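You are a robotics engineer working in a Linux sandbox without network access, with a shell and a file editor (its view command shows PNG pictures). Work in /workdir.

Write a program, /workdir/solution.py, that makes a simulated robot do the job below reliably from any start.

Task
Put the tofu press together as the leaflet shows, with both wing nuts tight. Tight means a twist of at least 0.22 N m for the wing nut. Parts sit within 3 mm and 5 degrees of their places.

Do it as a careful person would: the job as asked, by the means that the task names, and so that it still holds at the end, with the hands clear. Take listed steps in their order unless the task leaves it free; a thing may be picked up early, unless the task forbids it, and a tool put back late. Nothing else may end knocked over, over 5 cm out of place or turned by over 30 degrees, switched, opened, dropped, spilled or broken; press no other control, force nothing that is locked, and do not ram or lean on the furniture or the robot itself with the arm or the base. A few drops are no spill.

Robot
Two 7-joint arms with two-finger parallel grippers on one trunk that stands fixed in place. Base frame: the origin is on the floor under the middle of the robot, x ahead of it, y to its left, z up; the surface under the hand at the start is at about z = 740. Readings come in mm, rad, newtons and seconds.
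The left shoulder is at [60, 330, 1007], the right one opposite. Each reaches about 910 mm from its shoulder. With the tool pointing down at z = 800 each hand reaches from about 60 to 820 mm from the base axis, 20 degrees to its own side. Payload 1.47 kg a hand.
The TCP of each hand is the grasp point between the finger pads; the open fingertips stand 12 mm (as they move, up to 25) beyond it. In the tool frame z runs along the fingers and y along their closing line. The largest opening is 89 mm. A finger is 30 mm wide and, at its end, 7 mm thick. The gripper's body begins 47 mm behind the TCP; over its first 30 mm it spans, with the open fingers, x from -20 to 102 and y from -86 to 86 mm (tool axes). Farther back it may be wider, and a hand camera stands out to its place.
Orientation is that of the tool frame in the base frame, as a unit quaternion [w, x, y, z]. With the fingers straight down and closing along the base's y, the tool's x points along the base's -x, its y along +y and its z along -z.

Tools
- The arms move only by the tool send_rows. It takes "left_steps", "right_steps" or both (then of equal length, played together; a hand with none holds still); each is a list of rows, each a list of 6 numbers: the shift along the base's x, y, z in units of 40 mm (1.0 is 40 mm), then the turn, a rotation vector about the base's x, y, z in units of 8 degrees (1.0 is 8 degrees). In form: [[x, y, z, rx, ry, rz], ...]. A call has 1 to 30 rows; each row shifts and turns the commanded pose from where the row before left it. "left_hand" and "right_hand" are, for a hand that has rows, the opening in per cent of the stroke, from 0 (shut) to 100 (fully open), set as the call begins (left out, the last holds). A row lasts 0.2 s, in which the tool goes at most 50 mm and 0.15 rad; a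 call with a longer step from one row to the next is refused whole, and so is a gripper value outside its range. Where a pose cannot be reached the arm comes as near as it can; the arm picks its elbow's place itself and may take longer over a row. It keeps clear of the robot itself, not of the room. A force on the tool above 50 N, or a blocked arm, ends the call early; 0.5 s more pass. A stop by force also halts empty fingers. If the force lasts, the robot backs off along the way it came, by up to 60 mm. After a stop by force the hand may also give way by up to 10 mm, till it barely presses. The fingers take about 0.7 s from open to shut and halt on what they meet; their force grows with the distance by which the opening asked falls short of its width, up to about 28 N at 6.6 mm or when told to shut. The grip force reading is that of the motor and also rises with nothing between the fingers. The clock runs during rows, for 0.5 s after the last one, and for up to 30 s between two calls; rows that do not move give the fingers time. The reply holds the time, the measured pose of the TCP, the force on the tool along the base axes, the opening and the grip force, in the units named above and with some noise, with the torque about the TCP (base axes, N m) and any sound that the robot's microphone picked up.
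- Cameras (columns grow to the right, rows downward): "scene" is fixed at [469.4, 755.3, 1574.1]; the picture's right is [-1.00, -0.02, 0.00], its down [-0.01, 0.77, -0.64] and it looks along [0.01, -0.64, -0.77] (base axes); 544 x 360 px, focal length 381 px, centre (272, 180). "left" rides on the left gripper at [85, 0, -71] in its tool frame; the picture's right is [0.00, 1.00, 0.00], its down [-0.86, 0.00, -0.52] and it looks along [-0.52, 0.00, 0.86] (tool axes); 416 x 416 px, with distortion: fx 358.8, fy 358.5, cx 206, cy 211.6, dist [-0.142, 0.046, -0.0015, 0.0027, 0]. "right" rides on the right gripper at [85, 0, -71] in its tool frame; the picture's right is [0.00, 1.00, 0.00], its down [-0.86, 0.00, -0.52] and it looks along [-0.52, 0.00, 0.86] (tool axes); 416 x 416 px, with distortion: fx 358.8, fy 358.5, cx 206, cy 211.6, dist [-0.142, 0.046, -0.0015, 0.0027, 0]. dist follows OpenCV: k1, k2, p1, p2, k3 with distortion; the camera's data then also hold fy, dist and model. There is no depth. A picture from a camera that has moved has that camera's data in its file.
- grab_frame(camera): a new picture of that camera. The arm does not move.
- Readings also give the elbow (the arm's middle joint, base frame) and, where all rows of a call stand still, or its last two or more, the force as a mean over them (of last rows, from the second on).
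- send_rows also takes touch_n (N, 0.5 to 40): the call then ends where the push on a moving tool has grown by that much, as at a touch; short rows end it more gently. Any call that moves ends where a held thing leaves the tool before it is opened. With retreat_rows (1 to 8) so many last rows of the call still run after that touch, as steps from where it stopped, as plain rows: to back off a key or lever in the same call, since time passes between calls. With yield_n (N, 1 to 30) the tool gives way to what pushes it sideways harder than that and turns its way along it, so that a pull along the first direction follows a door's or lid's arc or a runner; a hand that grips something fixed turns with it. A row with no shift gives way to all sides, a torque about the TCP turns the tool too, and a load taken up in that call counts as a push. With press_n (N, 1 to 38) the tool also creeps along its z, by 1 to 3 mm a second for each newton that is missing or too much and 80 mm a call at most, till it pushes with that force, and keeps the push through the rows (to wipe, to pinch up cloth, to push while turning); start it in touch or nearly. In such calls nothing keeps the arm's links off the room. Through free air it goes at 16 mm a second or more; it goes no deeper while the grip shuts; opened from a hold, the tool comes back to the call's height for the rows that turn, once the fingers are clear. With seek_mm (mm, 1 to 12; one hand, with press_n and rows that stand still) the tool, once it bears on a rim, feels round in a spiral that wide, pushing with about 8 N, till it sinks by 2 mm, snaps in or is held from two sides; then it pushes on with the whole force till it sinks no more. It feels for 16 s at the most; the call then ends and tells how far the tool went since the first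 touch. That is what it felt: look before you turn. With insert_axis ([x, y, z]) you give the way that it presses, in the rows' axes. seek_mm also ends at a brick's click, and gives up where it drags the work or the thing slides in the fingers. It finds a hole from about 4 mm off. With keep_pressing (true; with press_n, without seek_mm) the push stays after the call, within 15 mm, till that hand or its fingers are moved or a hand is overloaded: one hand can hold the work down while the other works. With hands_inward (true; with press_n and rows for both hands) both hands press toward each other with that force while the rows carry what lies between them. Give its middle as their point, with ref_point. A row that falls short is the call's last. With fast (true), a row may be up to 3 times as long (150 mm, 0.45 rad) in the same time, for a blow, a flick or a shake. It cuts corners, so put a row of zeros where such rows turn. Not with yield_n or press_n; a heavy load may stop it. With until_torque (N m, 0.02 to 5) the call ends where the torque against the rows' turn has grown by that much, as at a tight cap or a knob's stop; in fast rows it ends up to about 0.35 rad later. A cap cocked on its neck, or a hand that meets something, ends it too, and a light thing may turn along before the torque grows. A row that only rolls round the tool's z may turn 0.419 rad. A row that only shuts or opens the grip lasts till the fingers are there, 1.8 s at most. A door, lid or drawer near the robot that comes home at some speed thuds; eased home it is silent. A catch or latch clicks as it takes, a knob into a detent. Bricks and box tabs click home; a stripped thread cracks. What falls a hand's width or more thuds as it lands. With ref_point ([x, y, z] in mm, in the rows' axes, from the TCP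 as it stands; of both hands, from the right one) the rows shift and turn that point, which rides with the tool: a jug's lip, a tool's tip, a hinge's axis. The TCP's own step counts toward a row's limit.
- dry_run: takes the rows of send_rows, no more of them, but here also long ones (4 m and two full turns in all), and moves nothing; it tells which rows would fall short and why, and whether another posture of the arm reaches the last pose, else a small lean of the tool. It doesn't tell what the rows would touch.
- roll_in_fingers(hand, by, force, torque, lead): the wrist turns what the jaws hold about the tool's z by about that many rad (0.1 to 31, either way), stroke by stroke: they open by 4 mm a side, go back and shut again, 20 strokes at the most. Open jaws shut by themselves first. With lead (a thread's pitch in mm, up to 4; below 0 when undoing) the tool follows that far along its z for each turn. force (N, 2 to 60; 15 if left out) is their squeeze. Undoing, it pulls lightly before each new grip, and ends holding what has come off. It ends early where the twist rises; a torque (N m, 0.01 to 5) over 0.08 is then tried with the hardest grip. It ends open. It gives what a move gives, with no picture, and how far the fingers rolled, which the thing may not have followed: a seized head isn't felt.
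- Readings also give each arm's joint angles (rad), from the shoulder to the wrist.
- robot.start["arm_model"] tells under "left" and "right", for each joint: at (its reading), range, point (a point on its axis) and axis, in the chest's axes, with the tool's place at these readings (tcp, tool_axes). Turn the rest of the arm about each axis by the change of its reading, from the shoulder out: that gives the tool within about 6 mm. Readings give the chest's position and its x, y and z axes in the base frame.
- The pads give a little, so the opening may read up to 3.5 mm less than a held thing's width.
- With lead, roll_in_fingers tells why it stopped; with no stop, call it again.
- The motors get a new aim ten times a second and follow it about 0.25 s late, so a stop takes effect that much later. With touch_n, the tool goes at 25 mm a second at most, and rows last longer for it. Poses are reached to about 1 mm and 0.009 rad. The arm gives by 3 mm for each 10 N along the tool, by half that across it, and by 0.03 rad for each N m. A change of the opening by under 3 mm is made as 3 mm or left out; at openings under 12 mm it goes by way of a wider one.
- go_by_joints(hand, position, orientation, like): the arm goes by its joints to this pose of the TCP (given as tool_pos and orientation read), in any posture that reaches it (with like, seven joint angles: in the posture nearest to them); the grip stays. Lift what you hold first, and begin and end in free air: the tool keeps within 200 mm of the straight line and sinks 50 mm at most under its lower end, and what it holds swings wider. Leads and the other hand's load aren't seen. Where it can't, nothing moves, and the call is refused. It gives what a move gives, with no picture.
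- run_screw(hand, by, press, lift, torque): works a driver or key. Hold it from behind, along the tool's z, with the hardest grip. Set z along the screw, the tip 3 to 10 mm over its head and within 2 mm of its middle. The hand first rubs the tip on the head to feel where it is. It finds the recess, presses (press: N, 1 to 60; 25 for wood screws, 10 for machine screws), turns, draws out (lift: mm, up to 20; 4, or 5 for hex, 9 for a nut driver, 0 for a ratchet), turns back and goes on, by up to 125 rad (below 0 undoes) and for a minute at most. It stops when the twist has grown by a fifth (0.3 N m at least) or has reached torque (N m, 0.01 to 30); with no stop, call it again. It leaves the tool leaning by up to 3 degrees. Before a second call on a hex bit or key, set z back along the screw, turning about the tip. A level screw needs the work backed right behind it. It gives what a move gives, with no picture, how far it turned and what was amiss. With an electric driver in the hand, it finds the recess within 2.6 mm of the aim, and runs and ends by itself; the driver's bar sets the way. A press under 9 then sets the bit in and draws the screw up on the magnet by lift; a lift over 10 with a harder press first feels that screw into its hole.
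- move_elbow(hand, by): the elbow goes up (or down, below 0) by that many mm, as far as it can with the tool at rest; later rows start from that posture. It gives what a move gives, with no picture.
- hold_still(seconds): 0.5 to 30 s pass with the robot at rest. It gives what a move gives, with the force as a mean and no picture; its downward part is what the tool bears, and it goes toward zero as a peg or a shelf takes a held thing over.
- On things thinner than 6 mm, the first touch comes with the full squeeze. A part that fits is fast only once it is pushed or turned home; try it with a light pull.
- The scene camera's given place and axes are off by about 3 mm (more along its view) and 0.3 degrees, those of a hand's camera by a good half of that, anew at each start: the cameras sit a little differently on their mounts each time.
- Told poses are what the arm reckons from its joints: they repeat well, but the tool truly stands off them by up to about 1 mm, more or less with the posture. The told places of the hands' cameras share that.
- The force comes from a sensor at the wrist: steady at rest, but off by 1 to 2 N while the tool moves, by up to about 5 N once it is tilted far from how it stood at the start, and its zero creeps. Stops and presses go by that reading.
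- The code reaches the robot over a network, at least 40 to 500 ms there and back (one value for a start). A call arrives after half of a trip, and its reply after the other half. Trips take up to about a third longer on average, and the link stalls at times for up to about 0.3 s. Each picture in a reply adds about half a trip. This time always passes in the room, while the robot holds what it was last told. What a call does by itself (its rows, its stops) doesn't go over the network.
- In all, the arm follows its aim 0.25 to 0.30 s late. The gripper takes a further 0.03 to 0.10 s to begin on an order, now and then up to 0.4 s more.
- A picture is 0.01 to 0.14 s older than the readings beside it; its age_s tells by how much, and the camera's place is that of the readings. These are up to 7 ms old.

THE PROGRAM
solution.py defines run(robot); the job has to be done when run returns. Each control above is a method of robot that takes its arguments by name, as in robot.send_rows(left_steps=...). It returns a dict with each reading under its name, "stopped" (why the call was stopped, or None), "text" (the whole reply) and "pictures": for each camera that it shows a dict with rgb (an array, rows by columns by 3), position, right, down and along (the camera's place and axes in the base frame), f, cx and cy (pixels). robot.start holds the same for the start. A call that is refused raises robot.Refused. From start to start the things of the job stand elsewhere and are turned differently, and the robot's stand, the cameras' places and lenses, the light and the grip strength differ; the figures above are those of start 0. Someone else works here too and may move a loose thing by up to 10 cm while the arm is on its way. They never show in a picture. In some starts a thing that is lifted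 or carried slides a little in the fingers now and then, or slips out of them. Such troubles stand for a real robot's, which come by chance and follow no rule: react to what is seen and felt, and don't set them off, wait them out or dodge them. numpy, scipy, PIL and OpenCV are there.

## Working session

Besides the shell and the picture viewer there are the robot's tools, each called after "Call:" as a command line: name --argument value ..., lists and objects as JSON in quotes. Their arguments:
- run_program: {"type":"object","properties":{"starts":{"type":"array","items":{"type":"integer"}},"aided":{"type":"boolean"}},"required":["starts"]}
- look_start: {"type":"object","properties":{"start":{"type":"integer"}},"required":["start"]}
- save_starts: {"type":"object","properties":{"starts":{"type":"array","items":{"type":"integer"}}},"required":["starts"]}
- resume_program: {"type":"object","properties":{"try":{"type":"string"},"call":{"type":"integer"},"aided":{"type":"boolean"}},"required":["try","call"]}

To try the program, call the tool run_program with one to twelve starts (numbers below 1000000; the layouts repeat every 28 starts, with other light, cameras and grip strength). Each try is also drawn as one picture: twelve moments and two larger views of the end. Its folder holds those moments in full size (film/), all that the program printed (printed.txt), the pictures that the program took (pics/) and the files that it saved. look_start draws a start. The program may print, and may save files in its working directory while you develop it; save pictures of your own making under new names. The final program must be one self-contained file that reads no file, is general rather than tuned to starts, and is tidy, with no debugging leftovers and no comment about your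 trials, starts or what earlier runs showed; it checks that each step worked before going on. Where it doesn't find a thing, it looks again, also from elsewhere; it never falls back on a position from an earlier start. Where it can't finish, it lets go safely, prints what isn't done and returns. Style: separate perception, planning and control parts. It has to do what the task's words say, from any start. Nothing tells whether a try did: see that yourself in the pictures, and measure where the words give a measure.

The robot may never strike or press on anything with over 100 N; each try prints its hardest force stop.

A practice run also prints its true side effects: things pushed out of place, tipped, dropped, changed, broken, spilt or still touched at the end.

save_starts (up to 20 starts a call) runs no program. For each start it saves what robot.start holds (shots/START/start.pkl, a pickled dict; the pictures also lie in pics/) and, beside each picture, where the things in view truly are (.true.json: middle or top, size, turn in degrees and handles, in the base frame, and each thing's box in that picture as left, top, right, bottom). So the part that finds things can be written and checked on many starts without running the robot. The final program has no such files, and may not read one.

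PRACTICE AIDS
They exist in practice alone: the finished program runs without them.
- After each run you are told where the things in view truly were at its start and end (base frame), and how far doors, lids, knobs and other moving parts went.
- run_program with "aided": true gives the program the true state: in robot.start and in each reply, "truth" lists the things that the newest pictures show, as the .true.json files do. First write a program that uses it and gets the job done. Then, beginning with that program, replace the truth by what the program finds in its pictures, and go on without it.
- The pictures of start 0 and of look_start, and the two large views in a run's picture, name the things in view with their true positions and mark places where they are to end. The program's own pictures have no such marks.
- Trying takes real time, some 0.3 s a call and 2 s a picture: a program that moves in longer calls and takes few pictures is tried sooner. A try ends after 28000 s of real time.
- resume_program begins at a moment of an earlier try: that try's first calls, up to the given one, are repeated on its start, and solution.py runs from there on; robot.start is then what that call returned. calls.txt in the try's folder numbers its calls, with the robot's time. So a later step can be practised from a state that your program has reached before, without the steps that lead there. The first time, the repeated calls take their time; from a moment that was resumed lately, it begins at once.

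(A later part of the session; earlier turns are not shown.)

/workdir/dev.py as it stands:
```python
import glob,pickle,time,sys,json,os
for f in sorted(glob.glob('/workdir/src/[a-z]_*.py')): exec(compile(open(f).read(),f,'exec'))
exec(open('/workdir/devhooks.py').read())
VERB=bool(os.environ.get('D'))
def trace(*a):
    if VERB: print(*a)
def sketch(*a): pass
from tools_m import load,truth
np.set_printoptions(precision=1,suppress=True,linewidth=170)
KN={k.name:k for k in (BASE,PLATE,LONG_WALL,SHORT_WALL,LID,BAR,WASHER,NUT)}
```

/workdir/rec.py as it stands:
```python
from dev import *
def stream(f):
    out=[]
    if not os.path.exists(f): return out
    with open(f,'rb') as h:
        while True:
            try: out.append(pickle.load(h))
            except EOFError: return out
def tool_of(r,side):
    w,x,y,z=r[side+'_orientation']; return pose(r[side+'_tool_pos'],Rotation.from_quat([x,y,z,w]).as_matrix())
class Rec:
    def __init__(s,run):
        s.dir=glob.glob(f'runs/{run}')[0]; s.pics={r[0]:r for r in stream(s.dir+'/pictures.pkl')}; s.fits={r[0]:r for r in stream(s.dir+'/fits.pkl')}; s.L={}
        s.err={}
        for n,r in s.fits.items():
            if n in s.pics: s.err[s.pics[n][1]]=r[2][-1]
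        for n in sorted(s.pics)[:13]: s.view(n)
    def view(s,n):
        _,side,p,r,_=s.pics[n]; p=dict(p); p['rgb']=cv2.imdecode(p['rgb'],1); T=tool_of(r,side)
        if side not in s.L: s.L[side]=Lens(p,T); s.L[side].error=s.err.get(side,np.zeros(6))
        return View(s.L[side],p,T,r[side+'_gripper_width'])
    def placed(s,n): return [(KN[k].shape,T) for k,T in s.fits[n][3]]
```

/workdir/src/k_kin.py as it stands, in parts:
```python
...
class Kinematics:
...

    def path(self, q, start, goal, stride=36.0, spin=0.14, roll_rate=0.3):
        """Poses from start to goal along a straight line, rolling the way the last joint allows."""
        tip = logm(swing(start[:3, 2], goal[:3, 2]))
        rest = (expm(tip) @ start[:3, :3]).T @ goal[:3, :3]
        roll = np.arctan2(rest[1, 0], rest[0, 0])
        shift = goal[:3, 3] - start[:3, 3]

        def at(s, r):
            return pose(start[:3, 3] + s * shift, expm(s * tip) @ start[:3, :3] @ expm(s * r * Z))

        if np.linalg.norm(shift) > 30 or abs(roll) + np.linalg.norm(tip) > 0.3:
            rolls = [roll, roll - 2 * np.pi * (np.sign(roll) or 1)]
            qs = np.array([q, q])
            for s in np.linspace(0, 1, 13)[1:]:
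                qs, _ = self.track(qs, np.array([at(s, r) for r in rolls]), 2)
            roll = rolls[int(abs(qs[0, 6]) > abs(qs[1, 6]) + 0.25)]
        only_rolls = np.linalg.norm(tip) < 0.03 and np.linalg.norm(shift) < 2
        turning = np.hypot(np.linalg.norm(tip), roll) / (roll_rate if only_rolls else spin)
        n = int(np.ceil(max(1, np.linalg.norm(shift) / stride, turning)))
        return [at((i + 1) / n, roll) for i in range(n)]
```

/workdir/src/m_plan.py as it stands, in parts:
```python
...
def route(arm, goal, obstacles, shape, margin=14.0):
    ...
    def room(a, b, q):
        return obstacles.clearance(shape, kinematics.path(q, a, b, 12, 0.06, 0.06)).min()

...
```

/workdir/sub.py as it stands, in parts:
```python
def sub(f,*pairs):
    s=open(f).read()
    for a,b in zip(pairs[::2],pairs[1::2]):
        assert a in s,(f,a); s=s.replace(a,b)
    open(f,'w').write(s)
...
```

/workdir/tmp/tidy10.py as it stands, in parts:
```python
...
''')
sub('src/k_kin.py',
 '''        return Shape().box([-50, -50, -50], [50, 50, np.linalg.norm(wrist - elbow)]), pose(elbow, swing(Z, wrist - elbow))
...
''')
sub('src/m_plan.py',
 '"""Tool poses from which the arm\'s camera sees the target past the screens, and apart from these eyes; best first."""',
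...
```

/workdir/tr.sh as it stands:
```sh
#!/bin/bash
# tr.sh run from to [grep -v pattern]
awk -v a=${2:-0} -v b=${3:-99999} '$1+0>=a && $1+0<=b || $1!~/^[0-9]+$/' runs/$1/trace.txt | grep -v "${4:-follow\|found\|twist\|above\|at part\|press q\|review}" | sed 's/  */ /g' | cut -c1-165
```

```bash
cd /workdir; grep -n "TROUBLE" runs/037_start151/trace.txt; ./tr.sh 037_start151 270 9999 "found\|above\|review\|push\|at part\|press q\|held q\|slid q\|False 0 False" | head -150
```

```text
159:343 TROUBLE the nylon washer has slipped out
239:578 TROUBLE send_rows was refused: row 1 steps farther than a row can; nothing moved
271 confirm [0.7 -0.1 -0.0 0.0 0.4 0.0] q 0.91 p 0.87 n 136
274 gripped 30.0 30 (0.80 0.40 -0.10)
292 left 0.31 [-0.3 -0.5 -0.3 0.1 -0.2 -0.0]
296 seated? q 0.81 382 [0.5 -0.4 -0.0 -0.5 -0.0 -0.2]
304 inspect nylon washer [398.2 -306.0 757.4] ((0 0.69 0.74) (0 0.69 0.74) (0 0.69 0.73) (0 0.69 0.74))
311 inspect nylon washer [377.1 214.6 751.2] ((87 0.61 0.38) (88 0.62 0.38) (51 0.31 0.21) (51 0.31 0.20))
311 nylon washer SEAT right cost 11.2 [398.2 -306.0 757.4] tilt 0.09 lean 0.09 0.04 w 24.5 skew 0 firm True to [549.6 -175.1 879.0] 0.04
313 confirm [-0.2 0.3 -0.1 0.0 -0.1 0.6] q 0.73 p 0.73 n 65
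317 gripped 24.9 24.5 (0.40 0.10 0.10)
330 left 1.0 [-0.6 0.2 -1.0 0.1 -0.1 -0.1]
334 seated? q 0.72 118 [-0.1 -0.7 0.0 0.1 -0.1 -0.0]
334 nylon washer DOWN right cost 42.9 [377.1 214.6 751.2] tilt 87.5 lean 35.9 9.0 w 24.5 skew 0 firm True to [474.3 250.2 764.9] 45.0
338 confirm [0.3 -0.0 0.6 -2.5 -7.1 -1.9] q 0.53 p -0.25 n 65
341 gripped 24.9 24.5 (0.20 -0.10 -0.40)
343 STOP stopped in row 4 (right hand): the held thing left the tool; the commanded pose is now the measured one
343 TROUBLE the nylon washer has slipped out
351 guess nylon washer [380.0 215.0 751.0] q 0.03 p -0.91 n 187
359 inspect nylon washer [492.6 244.5 757.4] ((0 0.77 0.74) (0 0.77 0.74) (0 0.77 0.74) (19 0.43 0.72))
359 nylon washer SEAT left cost 11.5 [492.6 244.5 757.4] tilt 0.01 lean 0.01 0.06 w 24.5 skew 0 firm True to [550.1 75.4 879.9] 0.06
361 confirm [0.0 -0.3 -0.1 -0.0 0.0 0.3] q 0.72 p 0.66 n 65
364 gripped 23.9 24.5 (-0.40 0.50 0.70)
365 low way [512.6 185.2 819.2]
379 left 1.2 [0.2 0.5 -1.2 -0.2 -0.2 -0.1]
383 seated? q 0.74 119 [0.0 0.5 0.2 0.2 0.6 -0.0]
391 inspect wing nut [455.2 -349.6 764.4] ((0 0.76 0.84) (0 0.77 0.84) (0 0.76 0.84) (0 0.76 0.84))
397 inspect wing nut [394.0 -173.7 761.5] ((90 0.71 0.87) (90 0.71 0.87) (75 0.43 0.80) (43 0.33 0.62))
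397 wing nut SEAT right cost 5.3 [455.2 -349.6 764.4] tilt 0.06 lean 0.06 0.02 w 15.5 skew 0 firm True to [549.5 -175.2 894.4] 0.02
399 confirm [0.1 -0.2 -0.1 -0.0 -0.1 0.2] q 0.70 p 0.66 n 159
402 gripped 16.0 15.5 (0.50 0.00 0.20)
404 low way [507.5 -279.8 820.3]
416 left 7.4 [-0.6 0.1 -7.4 -0.0 0.1 0.0]
418 turned 6.3 (1.1 -3.1 2.7) 0.04
420 pulled True 6.3 (0.40 -2.5 0.70)
423 seated? q 0.71 164 [0.2 -0.3 5.9 -0.2 0.0 -6.0]
425 seated? q 0.60 195 [-0.3 -0.2 6.1 0.4 0.0 -6.3]
460 wing nut DOWN right cost 75.1 [394.0 -173.7 761.5] tilt 90.3 lean 1.7 60.3 w 41 skew 0 firm True to [474.3 250.2 766.6] 30.0
463 confirm [-0.0 0.7 -1.0 0.1 -1.7 -1.2] q 0.70 p 0.78 n 203
472 gripped 41.2 41 (1.4 -0.60 2.5)
487 guess wing nut [471.0 251.0 766.0] q 0.35 p 0.19 n 587
494 inspect wing nut [467.6 250.4 764.4] ((0 0.77 0.82) (0 0.77 0.82) (0 0.77 0.82) (0 0.77 0.82))
494 wing nut SEAT left cost 5.7 [467.6 250.4 764.4] tilt 0.07 lean 0.07 0.08 w 15.5 skew 0 firm True to [549.5 75.6 894.6] 0.08
497 confirm [0.2 0.1 -0.1 0.0 -0.0 -0.0] q 0.77 p 0.65 n 164
500 gripped 16.0 15.5 (-0.10 0.50 0.70)
501 low way [500.8 181.2 820.6]
512 left 8.1 [-0.0 -0.2 -8.1 0.2 0.1 0.0]
514 turned 7.5 (-1.8 1.8 4.4) 0.01
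516 pulled True 7.5 (-0.50 0.70 -0.20)
519 seated? q 0.70 158 [-0.3 0.4 6.9 0.0 -0.3 -55.8]
521 seated? q 0.68 165 [0.2 -0.4 6.8 0.4 0.4 -56.5]
568 seated? q 0.45 189 [0.3 0.2 1.0 -0.5 -0.0 -48.9]
578 seated? q 0.60 190 [-0.0 0.7 1.3 -0.3 0.3 88.7]
578 TROUBLE send_rows was refused: row 1 steps farther than a row can; nothing moved
583 seated? q 0.44 195 [-0.5 -0.2 0.5 1.1 -0.3 -43.5]
595 seated? q 0.59 196 [0.2 0.3 1.2 -0.5 -0.2 88.3]
608 seated? q 0.47 190 [-0.1 0.1 -0.3 -0.1 -0.1 -29.0]
613 STOP stopped in row 4 (left hand): the torque grew by the amount asked; the commanded pose is now the measured one
614 twist 0.07
615 twist 0.12
616 twist 0.12
617 twist 0.14
618 twist 0.14
619 twist 0.15
620 twist 0.16
621 twist 0.18
622 twist 0.19
623 twist 0.20
624 twist 0.22
625 twist 0.24
626 twist 0.28
627 twist 0.27
628 twist 0.29
628 stroke 151.1 True 30 False (-0.10 0.20 3.0) 0.28 15.2
633 seated? q 0.50 190 [0.2 0.2 0.4 -0.2 -0.1 -79.1]
637 STOP stopped in row 5 (right hand): the torque grew by the amount asked; the commanded pose is now the measured one
638 twist 0.09
639 twist 0.08
640 twist 0.07
641 twist 0.09
642 twist 0.09
643 twist 0.09
644 twist 0.09
645 twist 0.09
646 twist 0.09
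647 twist 0.10
648 twist 0.09
649 twist 0.09
650 twist 0.10
651 twist 0.09
652 twist 0.10
652 stroke 15.1 True 30 False (0.20 -0.30 0.80) 0.09 15.2
656 STOP stopped in row 2 (right hand): the torque grew by the amount asked; the commanded pose is now the measured one
657 twist 0.09
658 twist 0.06
659 twist 0.10
660 twist 0.11
661 twist 0.08
662 twist 0.10
663 twist 0.15
664 twist 0.10
665 twist 0.12
666 twist 0.13
667 twist 0.13
668 twist 0.15
669 twist 0.13
670 twist 0.17
671 twist 0.14
671 stroke 2.2 True 30 False (0.80 -0.50 0.50) 0.14 15.2
674 STOP stopped in row 2 (right hand): the torque grew by the amount asked; the commanded pose is now the measured one
675 twist 0.13
676 twist 0.14
677 twist 0.15
678 twist 0.16
679 twist 0.16
680 twist 0.16
681 twist 0.18
682 twist 0.17
683 twist 0.17
684 twist 0.16
685 twist 0.17
686 twist 0.17
687 twist 0.17
688 twist 0.18
689 twist 0.19
689 stroke 1.4 True 30 False (0.60 -0.30 0.40) 0.19 15.2
692 STOP stopped in row 2 (right hand): the torque grew by the amount asked; the commanded pose is now the measured one
693 twist 0.15
694 twist 0.17
695 twist 0.19
696 twist 0.20
697 twist 0.18
698 twist 0.20
699 twist 0.20
700 twist 0.19
701 twist 0.21
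702 twist 0.20
703 twist 0.21
704 twist 0.23
705 twist 0.24
706 twist 0.21
707 twist 0.21
707 stroke 1.5 True 30 False (-0.20 -0.50 0.90) 0.21 15.2
710 STOP stopped in row 2 (right hand): the torque grew by the amount asked; the commanded pose is now the measured one
711 twist 0.16
712 twist 0.23
713 twist 0.24
714 twist 0.25
715 twist 0.28
716 twist 0.29
717 twist 0.29
718 twist 0.29
```

```bash
cd /workdir && ./tr.sh 037_start151 718 9999 "found\|above\|review\|push\|at part\|press q\|held q\|slid q" | tr '\n' ';' | sed 's/[0-9]* twist //g' | fold -w 200; echo; ./tr.sh 037_start151 521 612 "found\|above\|review\|push\|at part\|held q\|slid q"; cat > tmp/l1.py <<'EOF'
from rec import *
run,a,b=sys.argv[1],int(sys.argv[2]),int(sys.argv[3])
for n,c,args,r in stream(f'runs/{run}/log.pkl'):
    if a<=n<=b:
        side='left' if any('left' in k for k in args) else 'right'
        rows=np.array(args.get(side+'_steps',[[0]*6]))
        print(n,c,side,len(rows),(rows.sum(0)*[40,40,40,8,8,8]).round(1),{k:v for k,v in args.items() if 'steps' not in k},np.array(r[side+'_tool_pos']),'q7 %.0f'%np.degrees(r[side+'_joint angles'][6]),'w',r[side+'_gripper_width'],np.array(r[side+'_ft_force']),'%.2f'%r[side+'_ft_torque'][2])
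EOF
PYTHONPATH=$PYTHONPATH:/workdir python tmp/l1.py 037_start151 573 582
```

```text
0.29;0.30;0.29;0.30;0.25;0.34;723 stroke 0.97 True 26 True (0.70 -0.40 0.10) 0.34 15.2;728 seated? q 0.65 195 [-0.3 -0.1 -1.0 0.3 0.3 -23.3];734 STOP stopped in row 5 (left hand): the torque grew by t
he amount asked; the commanded pose is now the measured one;0.37;735 stroke 10.8 True 2 True (2.6 0.80 0.40) 0.34 15.2;748 end press bar 0.82 884 [0.5 -0.0 0.0 -0.1 0.2 -0.4];748 end drain plate 0.20 
42 [-0.2 -0.2 -0.1 0.0 0.0 -0.2];748 end long wall 0.85 541 [-0.1 -0.3 -0.1 -0.2 -0.1 -0.0];748 end long wall 0.84 601 [-0.2 0.1 -0.2 0.1 -0.1 -0.0];748 end pressing lid 0.45 107 [-0.4 0.1 0.1 0.1 -0.
3 0.3];748 end pressing lid 0.51 79 [0.1 -0.3 0.2 0.3 -0.3 0.0];748 end short wall 0.86 409 [0.0 -0.0 -0.1 0.1 -0.1 -0.2];748 end short wall 0.80 425 [-0.1 -0.2 -0.2 0.1 -0.1 -0.1];748 end short wall 
0.81 387 [-0.1 0.1 -0.2 0.1 -0.0 -0.2];748 end nylon washer 0.64 163 [0.5 1.0 0.4 -0.2 0.7 0.0];748 end wing nut 0.72 781 [0.0 -0.3 0.6 0.0 0.3 -53.3];748 end nylon washer 0.71 137 [0.2 0.2 -0.5 0.0 0
.2 -0.0];748 end wing nut 0.72 566 [0.1 -0.2 -0.8 0.2 0.1 -23.4];
521 press q 0.69 [0.2 -0.4 -0.2 -0.1 0.1 0.1]
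521 seated? q 0.68 165 [0.2 -0.4 6.8 0.4 0.4 -56.5]
528 stroke 174.9 False 0 False (-2.6 0.80 0.10) -0.04 15.2
532 stroke 179.6 False 0 False (0.30 2.8 0.60) 0.02 15.2
536 stroke 179.2 False 0 False (1.0 2.6 0.30) 0.02 15.2
540 stroke 180 False 0 False (0.50 2.7 0.40) 0.00 15.2
544 stroke 180 False 0 False (2.4 1.4 -0.10) 0.02 15.2
548 stroke 180 False 0 False (2.6 2.1 0.00) 0.02 15.2
552 stroke 180.0 False 0 False (0.60 2.5 0.00) -0.03 15.2
556 stroke 180 False 0 False (-0.10 0.40 0.10) -0.06 15.2
560 stroke 180 False 0 False (0.20 3.1 0.30) 0.00 15.2
564 stroke 13.9 False 0 False (0.30 0.10 0.00) -0.03 15.2
568 press q 0.69 [-0.6 -0.3 0.3 0.0 -0.0 0.0]
568 seated? q 0.45 189 [0.3 0.2 1.0 -0.5 -0.0 -48.9]
573 stroke 180 False 0 False (-0.20 0.60 0.30) -0.04 15.2
578 press q 0.65 [0.3 1.6 -0.6 0.1 0.1 0.1]
578 seated? q 0.60 190 [-0.0 0.7 1.3 -0.3 0.3 88.7]
578 TROUBLE send_rows was refused: row 1 steps farther than a row can; nothing moved
583 press q 0.68 [-0.2 -1.3 0.6 -0.1 -0.1 -0.1]
583 seated? q 0.44 195 [-0.5 -0.2 0.5 1.1 -0.3 -43.5]
588 stroke 180 False 0 False (0.20 3.1 0.10) 0.01 15.2
595 press q 0.62 [0.5 0.6 -0.4 0.1 0.1 0.0]
595 seated? q 0.59 196 [0.2 0.3 1.2 -0.5 -0.2 88.3]
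599 stroke 92.3 False 0 False (0.10 0.00 0.70) -0.02 15.2
603 stroke 87.7 False 0 False (0.70 -0.30 0.60) -0.03 15.2
608 press q 0.70 [-0.2 -0.4 0.4 -0.1 -0.1 0.0]
608 seated? q 0.47 190 [-0.1 0.1 -0.3 -0.1 -0.1 -29.0]
573 send_rows left 8 [  0.    0.    0.    0.    0.  -34.1] {'until_torque': 0.16} [549.7  74.4 913.4] q7 -103 w 15.2 [-0.2  0.6  0.3] -0.04
574 send_rows left 3 [ 0.   0.  -0.6  0.   0.   0. ] {'left_hand': 60.674157303370784} [549.7  74.4 913.4] q7 -103 w 54.3 [0.  0.3 0.2] -0.01
575 send_rows left 7 [ 0.  0. 25.  0.  0.  0.] {'touch_n': 12} [549.5  74.8 938.2] q7 -104 w 54.3 [ 0.2  0.2 -0.1] -0.02
576 send_rows left 29 [-109.5  415.2   76.8   -0.3   -0.1  176.4] {} [ 439.9  490.5 1015.5] q7 -1 w 54.3 [0.1 0.5 0. ] -0.01
577 send_rows right 11 [109.1 313.5 -75.7   0.1   0.    9. ] {'right_hand': 60.674157303370784} [ 549.3 -176.3  939.5] q7 35 w 53.6 [ 0.6 -0.1  0.1] -0.02
579 send_rows left 3 [0. 0. 0. 0. 0. 0.] {} [ 439.9  490.4 1015.5] q7 -1 w 54.3 [0.1 0.3 0.1] -0.02
580 send_rows right 3 [0. 0. 0. 0. 0. 0.] {} [ 549.2 -176.8  939.6] q7 35 w 53.6 [0.6 0.1 0.3] -0.01
581 send_rows right 11 [-109.2 -313.2   75.4   -0.3   -0.1   -9. ] {} [ 439.9 -490.4 1014.6] q7 17 w 53.6 [ 0.3 -0.1  0.3] -0.01
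582 send_rows left 19 [ 109.4 -414.9  -77.1    0.1    0.1    3.4] {'left_hand': 60.674157303370784} [548.7  74.9 937.9] q7 80 w 54.3 [0.  0.5 0.2] -0.01
```

```bash
cd /workdir && python - <<'EOF'
from sub import sub
sub('src/k_kin.py',
'stride=36.0, spin=0.14, roll_rate=0.3):','stride=36.0, spin=0.14):',
'''        only_rolls = np.linalg.norm(tip) < 0.03 and np.linalg.norm(shift) < 2
        turning = np.hypot(np.linalg.norm(tip), roll) / (roll_rate if only_rolls else spin)
        n = int(np.ceil(max(1, np.linalg.norm(shift) / stride, turning)))
''','''        n = int(np.ceil(max(1, np.linalg.norm(shift) / stride, np.hypot(np.linalg.norm(tip), roll) / spin)))
''')
sub('src/m_plan.py','kinematics.path(q, a, b, 12, 0.06, 0.06)','kinematics.path(q, a, b, 12, 0.06)')
EOF
grep -n "\.path(" src/*.py; python build.py dev; for r in 127 115; do echo == $r; grep "TROUBLE\|SEAT\|DOWN\|SOUND\|True [0-9]* True" runs/037_start$r/trace.txt | tail -14 | cut -c1-190; done
```

```text
src/m_plan.py:84:        return obstacles.clearance(shape, kinematics.path(q, a, b, 12, 0.06)).min()
src/p_control.py:81:            poses = [at] + self.kinematics.path(q, at, waypoint)
2752 lines
== 127
305 nylon washer SEAT left cost 10.4 [328.3 41.6 757.6] tilt 0.02 lean 0.02 0.04 w 24.5 skew 0 firm True to [449.6 224.6 879.6] 0.04
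328 nylon washer SEAT left cost 12.6 [269.7 -143.3 743.5] tilt 0.04 lean 0.04 0.09 w 24.5 skew 0 firm True to [449.9 -25.0 880.0] 0.09
365 wing nut SEAT left cost 6.5 [355.2 -200.4 764.7] tilt 0.12 lean 0.12 0.07 w 15.5 skew 0 firm True to [449.8 224.6 894.5] 0.07
440 wing nut DOWN right cost 81.9 [311.5 -219.9 761.7] tilt 90.4 lean 1.6 60.4 w 41 skew 0 firm True to [495.3 -140.1 766.8] 30.0
475 wing nut SEAT left cost 7.1 [492.5 -140.0 764.7] tilt 0.13 lean 0.13 0.05 w 15.5 skew 0 firm True to [449.7 -25.5 894.8] 0.05
486    SOUND heard: thud
486 TROUBLE the wing nut has slipped out
503 wing nut DOWN right cost 79.2 [517.6 -133.6 760.6] tilt 117.5 lean 20.0 15.7 w 26.0 skew 0 firm False to [510.3 -140.1 761.4] 85.0
529 wing nut DOWN right cost 52.9 [507.1 -137.4 761.1] tilt 118.8 lean 0.02 33.8 w 41 skew 0 firm True to [510.3 -140.1 761.4] 85.0
565 wing nut DOWN right cost 60.8 [508.9 -139.2 761.6] tilt 90.0 lean 1.6 60.0 w 41 skew 0 firm True to [510.3 -140.1 766.8] 30.0
605 wing nut SEAT left cost 7.1 [504.1 -144.3 764.7] tilt 0.04 lean 0.04 0.05 w 15.5 skew 0 firm True to [449.7 -25.5 894.8] 0.05
760    stroke 13.7 True 18 True (-0.30 -0.80 -0.10) 0.37 15.1
795    stroke 0.80 True 8 True (1.1 0.10 0.30) 0.32 15.1
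806    stroke 12.2 True 4 True (2.3 -2.3 -0.30) 0.36 15.1
== 115
180 short wall SEAT right cost 18.1 [674.9 -295.5 779.5] tilt 0.30 lean 30.0 30.1 w 10 skew 0 firm True to [551.3 -129.4 809.8] 0.11
205 pressing lid SEAT right cost 1.1 [472.9 -444.4 790.8] tilt 0.08 lean 0.08 0.02 w 20 skew 0 firm True to [550.2 -90.1 820.6] 0.02
232 pressing lid SEAT right cost 3.3 [686.9 -440.7 790.7] tilt 0.24 lean 0.24 0.04 w 20 skew 0 firm True to [551.0 -12.1 820.4] 0.04
257 press bar SEAT right cost 6.6 [674.4 -50.8 762.8] tilt 0.62 lean 0.62 0.12 w 30 skew 0 firm True to [551.1 -50.9 866.5] 0.12
300 nylon washer SEAT right cost 11.3 [397.9 -60.9 757.6] tilt 0.05 lean 0.05 0.11 w 24.5 skew 0 firm True to [551.2 -176.1 879.2] 0.11
323 nylon washer SEAT left cost 11.7 [411.9 123.2 757.6] tilt 0.03 lean 0.03 0.06 w 24.5 skew 0 firm True to [550.7 73.8 879.4] 0.06
363 wing nut SEAT right cost 5.4 [455.4 -350.9 764.7] tilt 0.10 lean 0.10 0.06 w 15.5 skew 0 firm True to [549.2 -175.5 894.8] 0.06
371 TROUBLE the wing nut has slipped out
387 wing nut SEAT right cost 5.4 [472.7 -350.4 764.7] tilt 0.11 lean 0.11 0.06 w 15.5 skew 0 firm True to [549.2 -175.5 894.8] 0.06
454 wing nut DOWN right cost 87.8 [598.0 -416.5 760.9] tilt 90.1 lean 1.6 60.1 w 41 skew 0 firm True to [564.0 -290.6 766.9] 30.0
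491 wing nut SEAT right cost 8.9 [558.7 -292.3 764.7] tilt 0.04 lean 0.04 0.10 w 15.5 skew 0 firm True to [551.0 73.8 894.8] 0.10
653    stroke 75.9 True 20 True (0.90 -0.20 0.00) 0.37 15.1
692    stroke 10.2 True 20 True (0.60 -0.30 0.50) 0.35 15.1
703    stroke 13.4 True 4 True (1.1 -0.30 0.10) 0.59 15.1
```

Call:
run_program --starts '[126,130,134]'

```text
start 126: the program ran to its end; ended at 1693 s after 744 calls; force stops 0; side effects: none; picture: runs/038_start126/film.png
truly, at the start (base frame, mm): drain plate middle [505.0, 345.0, 765.0], turned -90.0 degrees; long wall middle [595.0, 345.0, 788.0], turned -90.0 degrees; long wall middle [675.0, 345.0, 788.0], turned -90.0 degrees; short wall middle [525.0, -195.0, 780.0], turned -90.0 degrees; short wall middle [600.0, -195.0, 780.0], turned -90.0 degrees; short wall middle [675.0, -195.0, 780.0], turned -90.0 degrees; pressing lid middle [550.0, -385.0, 788.0], turned 113.0 degrees; pressing lid middle [677.0, -339.0, 791.0], turned 89.0 degrees; press bar middle [675.0, 50.0, 763.0], turned -90.0 degrees; nylon washer middle [377.0, -91.0, 744.0], turned 1.0 degrees; nylon washer middle [393.0, 155.0, 758.0], turned -32.0 degrees; wing nut middle [410.0, -238.0, 762.0], turned 62.0 degrees; wing nut middle [455.0, -250.0, 765.0], turned -90.0 degrees; press base middle [550.0, 50.0, 823.0], turned -90.0 degrees; tofu press board middle [550.0, 50.0, 753.0], turned -90.0 degrees
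truly, at the end (base frame, mm): drain plate middle [545.0, 53.0, 780.0], turned 87.0 degrees; long wall middle [510.0, 55.0, 802.0], turned -93.0 degrees; long wall middle [579.0, 51.0, 802.0], turned -93.0 degrees; short wall middle [545.0, 53.0, 810.0], turned -3.0 degrees; short wall middle [549.0, 131.0, 810.0], turned 177.0 degrees; short wall middle [540.0, -25.0, 810.0], turned 177.0 degrees; pressing lid middle [546.0, 92.0, 821.0], turned -93.0 degrees; pressing lid middle [542.0, 14.0, 821.0], turned -94.0 degrees; press bar middle [544.0, 54.0, 867.0], turned 86.0 degrees; nylon washer middle [536.0, -71.0, 880.0], turned 12.0 degrees; nylon washer middle [551.0, 178.0, 880.0], turned -70.0 degrees; wing nut middle [551.0, 178.0, 895.0], turned 126.0 degrees; wing nut middle [537.0, -72.0, 895.0], turned -90.0 degrees
Trying again: the pressing lid is not where it was.
The press is together and tight.

start 130: the program ran to its end; ended at 2126 s after 870 calls; force stops 0; side effects: none; picture: runs/038_start130/film.png
truly, at the start (base frame, mm): drain plate middle [505.0, 245.0, 765.0], turned -90.0 degrees; long wall middle [595.0, 245.0, 788.0], turned -90.0 degrees; long wall middle [675.0, 245.0, 788.0], turned -90.0 degrees; short wall middle [525.0, -295.0, 780.0], turned -90.0 degrees; short wall middle [600.0, -295.0, 780.0], turned -90.0 degrees; short wall middle [675.0, -295.0, 780.0], turned -90.0 degrees; pressing lid middle [506.0, -413.0, 791.0], turned 93.0 degrees; pressing lid middle [692.0, -459.0, 791.0], turned -107.0 degrees; press bar middle [675.0, -50.0, 763.0], turned -90.0 degrees; nylon washer middle [428.0, -209.0, 758.0], turned -52.0 degrees; nylon washer middle [435.0, -65.0, 758.0], turned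 19.0 degrees; wing nut middle [400.0, -299.0, 762.0], turned 64.0 degrees; wing nut middle [455.0, -350.0, 765.0], turned -90.0 degrees; press base middle [550.0, -50.0, 823.0], turned -90.0 degrees; tofu press board middle [550.0, -50.0, 753.0], turned -90.0 degrees
truly, at the end (base frame, mm): drain plate middle [551.0, -52.0, 780.0], turned 90.0 degrees; long wall middle [586.0, -52.0, 802.0], turned 90.0 degrees; long wall middle [516.0, -52.0, 802.0], turned 90.0 degrees; short wall middle [551.0, -52.0, 810.0], turned 0.0 degrees; short wall middle [550.0, 26.0, 810.0], turned -180.0 degrees; short wall middle [551.0, -130.0, 810.0], turned 0.0 degrees; pressing lid middle [551.0, -90.0, 821.0], turned -90.0 degrees; pressing lid middle [551.0, -13.0, 821.0], turned -90.0 degrees; press bar middle [550.0, -51.0, 867.0], turned 90.0 degrees; nylon washer middle [550.0, -176.0, 880.0], turned -134.0 degrees; nylon washer middle [550.0, 73.0, 880.0], turned -167.0 degrees; wing nut middle [550.0, 73.0, 895.0], turned 83.0 degrees; wing nut middle [551.0, -177.0, 895.0], turned -66.0 degrees
Trying again: the drain plate has slipped out.
Trying again: the short wall has slipped out.
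Trying again: the pressing lid has slipped out.
Trying again: the wing nut has slipped out.
Trying again: the fingers closed to 15 mm on the wing nut.
The press is together and tight.

start 134: the program ran to its end; ended at 1725 s after 734 calls; force stops 0; side effects: none; picture: runs/038_start134/film.png
truly, at the start (base frame, mm): drain plate middle [505.0, 295.0, 765.0], turned -90.0 degrees; long wall middle [595.0, 295.0, 788.0], turned -90.0 degrees; long wall middle [675.0, 295.0, 788.0], turned -90.0 degrees; short wall middle [525.0, -245.0, 780.0], turned -90.0 degrees; short wall middle [600.0, -245.0, 780.0], turned -90.0 degrees; short wall middle [675.0, -245.0, 780.0], turned -90.0 degrees; pressing lid middle [502.0, -386.0, 791.0], turned -174.0 degrees; pressing lid middle [666.0, -404.0, 791.0], turned -32.0 degrees; press bar middle [675.0, 0.0, 763.0], turned -90.0 degrees; nylon washer middle [428.0, -245.0, 758.0], turned -90.0 degrees; nylon washer middle [413.0, -147.0, 758.0], turned 118.0 degrees; wing nut middle [399.0, -89.0, 762.0], turned -40.0 degrees; wing nut middle [455.0, -300.0, 765.0], turned -90.0 degrees; press base middle [550.0, 0.0, 823.0], turned -90.0 degrees; tofu press board middle [550.0, 0.0, 753.0], turned -90.0 degrees
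truly, at the end (base frame, mm): long wall middle [506.0, 2.0, 802.0], turned 90.0 degrees; long wall middle [576.0, 2.0, 802.0], turned 90.0 degrees; short wall middle [541.0, 2.0, 810.0], turned 0.0 degrees; short wall middle [542.0, 80.0, 810.0], turned 180.0 degrees; short wall middle [541.0, -76.0, 810.0], turned -180.0 degrees; pressing lid middle [541.0, -38.0, 821.0], turned -90.0 degrees; pressing lid middle [541.0, 41.0, 821.0], turned 91.0 degrees; press bar middle [541.0, 2.0, 867.0], turned 90.0 degrees; nylon washer middle [540.0, -122.0, 880.0], turned -66.0 degrees; nylon washer middle [542.0, 127.0, 880.0], turned -118.0 degrees; wing nut middle [542.0, 127.0, 895.0], turned -156.0 degrees; wing nut middle [541.0, -123.0, 895.0], turned 131.0 degrees
The press is together and tight.
```

```bash
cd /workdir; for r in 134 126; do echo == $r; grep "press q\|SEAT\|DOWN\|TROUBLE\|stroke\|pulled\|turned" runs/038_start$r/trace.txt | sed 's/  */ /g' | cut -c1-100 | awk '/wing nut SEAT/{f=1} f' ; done
```

```text
== 134
355 wing nut SEAT right cost 5.2 [455.4 -300.2 764.0] tilt 0.04 lean 0.04 0.02 w 15.5 skew 0 firm Tr
369 press q 0.75 [1.6 0.6 -0.4 0.0 -0.0 0.0]
372 press q 0.72 [0.1 -0.1 -0.1 -0.0 -0.0 -0.0]
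380 turned 6.8 (-1.9 -1.4 2.7) 0.05
382 pulled True 6.8 (-0.90 -0.80 -1.2)
385 press q 0.67 [-0.4 0.2 0.5 0.0 0.1 0.1]
387 press q 0.66 [0.2 0.3 -0.2 -0.1 -0.1 -0.0]
391 stroke 172.7 False 0 False (-0.80 -0.60 -0.80) 0.00 15.2
395 stroke 180.0 False 0 False (0.60 0.40 -3.3) 0.00 15.2
399 stroke 180.0 False 0 False (0.00 0.00 -2.8) -0.02 15.2
403 stroke 179.8 False 0 False (0.10 0.70 -2.6) -0.02 15.2
407 stroke 179.9 False 0 False (-1.1 0.10 -1.0) -0.02 15.2
411 stroke 179.9 False 0 False (-2.8 -2.3 -0.90) 0.00 15.2
415 stroke 179.8 False 0 False (-3.2 -2.1 -0.60) 0.05 15.2
419 stroke 94.2 False 0 False (-0.70 -0.40 -0.40) -0.03 15.2
421 wing nut DOWN left cost 80.5 [400.4 -90.6 760.7] tilt 90.2 lean 1.6 60.2 w 41 skew 0 firm True t
455 wing nut SEAT left cost 7.3 [470.8 290.9 763.9] tilt 0.05 lean 0.05 0.05 w 15.5 skew 0 firm True
466 press q 0.71 [-1.4 -1.0 0.1 0.0 0.0 -0.1]
469 press q 0.70 [-0.2 0.2 -0.1 0.0 0.0 -0.0]
477 turned 5.6 (-0.40 3.9 3.9) 0.00
479 pulled True 5.5 (-1.7 3.3 0.50)
482 press q 0.65 [-0.1 0.1 -0.4 -0.1 -0.1 0.6]
484 press q 0.67 [-0.4 0.1 -0.1 0.0 0.0 -0.1]
492 stroke 180 False 0 False (1.3 2.9 -0.40) -0.01 15.2
496 stroke 180 False 0 False (2.8 3.0 -0.20) 0.04 15.2
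500 stroke 180 False 0 False (2.5 2.6 -0.20) 0.04 15.2
504 stroke 180 False 0 False (1.4 3.2 -0.20) 0.03 15.2
508 stroke 180 False 0 False (1.1 2.5 -0.20) 0.03 15.2
512 stroke 180 False 0 False (2.3 2.6 -0.20) 0.04 15.2
516 stroke 180 False 0 False (1.8 2.8 -0.20) 0.03 15.2
520 stroke 65.3 False 0 False (-1.9 2.2 0.50) 0.04 15.2
524 press q 0.62 [-0.5 0.6 0.2 -0.0 0.0 0.3]
530 stroke 134.1 False 0 False (2.9 2.4 -0.30) 0.03 15.2
534 stroke 45.9 False 0 False (-1.9 1.6 0.40) 0.03 15.2
539 press q 0.66 [0.7 0.9 0.1 -0.0 0.0 0.4]
546 stroke 100.8 False 0 False (-1.3 -0.20 -1.2) 0.00 15.2
550 stroke 79.2 False 0 False (-2.8 0.60 -1.1) 0.04 15.2
555 press q 0.60 [-0.9 -1.4 0.0 0.0 -0.1 -0.0]
560 stroke 154.7 False 0 False (1.2 0.00 -0.30) -0.01 16.0
564 stroke 25.3 False 0 False (0.90 0.40 -0.20) 0.00 16.0
569 press q 0.65 [0.5 1.1 0.0 0.0 0.0 0.2]
578 stroke 114.0 False 0 False (1.3 2.3 -0.80) 0.05 15.2
582 stroke 66.0 False 0 False (-1.0 -0.40 -0.80) 0.00 15.2
587 press q 0.65 [-1.3 -1.1 -0.3 -0.0 0.0 -0.0]
596 stroke 154.7 False 0 False (3.1 2.1 -0.50) 0.02 16.0
600 stroke 25.3 False 0 False (0.30 0.60 -0.40) 0.00 16.0
605 press q 0.67 [0.2 0.8 0.3 -0.0 -0.0 0.6]
614 stroke 127.1 False 0 False (1.0 2.4 -0.80) 0.05 15.2
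618 stroke 52.9 False 0 False (-1.3 0.20 -0.90) 0.04 15.2
623 press q 0.64 [-1.6 -0.4 -0.1 0.0 0.0 -0.2]
629 stroke 154.8 False 0 False (0.60 0.60 -0.50) 0.06 15.2
644 stroke 14.5 True 22 True (1.6 -0.10 -0.60) 0.37 15.2
649 press q 0.70 [0.9 1.3 -0.3 -0.0 0.0 0.7]
668 stroke 17.4 True 30 False (0.40 0.10 -0.70) 0.13 14.8
686 stroke 1.5 True 30 False (-0.80 -0.50 -0.80) 0.29 15.2
704 stroke 9.1 True 30 True (-1.1 -0.50 -0.70) 0.39 15.2
709 press q 0.61 [-1.5 -0.8 0.3 -0.0 -0.0 -0.4]
719 stroke 11.6 True 4 True (1.9 2.2 0.10) 0.35 15.2
731 press q 0.66 [-4.3 0.8 -0.1 0.1 0.1 -2.3]
== 126
385 wing nut SEAT right cost 5.7 [454.6 -250.1 764.8] tilt 0.03 lean 0.03 0.04 w 15.5 skew 0 firm Tr
398 press q 0.78 [-0.0 -0.1 -0.1 0.0 -0.0 -0.0]
401 press q 0.76 [0.1 -0.1 -0.3 -0.0 0.0 -0.0]
405 turned 7.0 (0.30 -3.0 3.4) 0.02
407 pulled True 7.0 (0.90 -2.6 0.30)
410 press q 0.74 [0.0 -0.1 0.9 0.0 0.0 0.0]
412 press q 0.66 [0.1 0.2 -0.6 -0.1 0.0 -0.0]
416 stroke 177.2 False 0 False (0.00 -0.50 -0.50) -0.01 15.6
420 stroke 179.6 False 0 False (1.1 0.40 -0.50) -0.01 15.3
424 stroke 180 False 0 False (-0.20 -2.8 -0.40) -0.04 15.3
428 stroke 180.0 False 0 False (-0.70 -2.6 -0.10) 0.03 15.3
432 stroke 180 False 0 False (0.30 0.20 -0.60) -0.05 15.3
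436 stroke 180.0 False 0 False (0.70 0.20 -0.60) -0.02 15.3
440 stroke 180 False 0 False (0.40 -2.3 -0.30) -0.05 15.3
444 stroke 142.7 False 0 False (0.40 -0.30 -0.30) -0.04 15.3
446 wing nut DOWN left cost 76.8 [410.1 -236.1 761.4] tilt 90.2 lean 1.6 60.2 w 41 skew 0 firm True 
487 wing nut SEAT left cost 8.7 [440.1 -156.3 764.9] tilt 0.03 lean 0.03 0.07 w 15.5 skew 0 firm Tru
504 press q 0.78 [0.5 1.0 0.0 0.0 0.1 0.1]
507 press q 0.78 [0.1 0.1 0.0 0.0 -0.0 -0.0]
515 turned 7.3 (-0.10 0.20 3.4) 0.03
517 pulled True 7.3 (0.20 0.00 -0.10)
520 press q 0.71 [0.1 0.4 0.1 0.0 -0.1 0.2]
522 press q 0.73 [0.2 -0.3 -0.1 -0.1 0.0 -0.0]
527 stroke 177.0 False 0 False (-2.1 -2.0 0.70) 0.03 15.3
531 stroke 180.0 False 0 False (-3.4 -2.4 0.20) 0.03 15.3
535 stroke 179.8 False 0 False (-1.3 -2.8 0.40) 0.03 15.3
539 stroke 179.4 False 0 False (-1.1 -2.1 0.20) 0.02 15.3
543 stroke 180 False 0 False (0.80 -2.5 0.30) 0.04 15.3
547 stroke 180.0 False 0 False (-0.80 -2.2 0.20) 0.03 15.3
551 stroke 179.8 False 0 False (-1.3 -2.4 0.20) 0.04 15.3
555 stroke 180 False 0 False (-1.6 -2.2 0.50) 0.04 15.3
559 stroke 179.9 False 0 False (-2.5 -1.7 0.60) 0.03 15.3
563 stroke 134.3 False 0 False (0.40 -2.5 0.30) 0.04 15.3
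567 press q 0.74 [-0.4 1.2 -0.1 0.1 0.0 0.2]
574 stroke 180 False 0 False (1.6 -4.3 0.20) 0.03 15.3
579 press q 0.71 [-0.2 -0.8 0.1 -0.0 -0.0 0.1]
586 stroke 180 False 0 False (-0.20 -3.6 -0.30) 0.03 15.3
591 press q 0.75 [-0.3 0.8 -0.2 0.1 0.0 -0.2]
598 stroke 180 False 0 False (0.30 -1.5 0.20) -0.05 15.3
605 press q 0.71 [-0.2 -0.6 0.5 -0.1 0.0 -0.1]
627 stroke 107.1 True 30 False (0.20 -0.10 -0.80) 0.13 15.3
645 stroke 1.6 True 30 False (0.50 -0.80 -0.40) 0.14 15.3
663 stroke 1.4 True 30 False (2.1 0.00 -0.10) 0.22 15.3
670 press q 0.69 [-0.1 0.9 -0.4 0.1 -0.0 -0.1]
681 stroke 11.4 True 4 True (3.2 0.20 -0.10) 0.37 15.3
686 press q 0.69 [-4.0 0.0 -0.0 -0.0 -0.1 -2.4]
705 stroke 11.7 True 30 False (-0.10 -0.60 -0.50) 0.31 15.3
715 stroke 0.97 True 14 True (-0.20 -0.80 -0.60) 0.34 15.6
720 press q 0.74 [-0.0 0.9 -0.1 -0.0 0.1 -0.0]
731 stroke 11.7 True 4 True (3.1 -1.3 0.20) 0.64 15.6
741 press q 0.74 [-1.1 1.0 0.1 -0.0 -0.1 -1.0]
```

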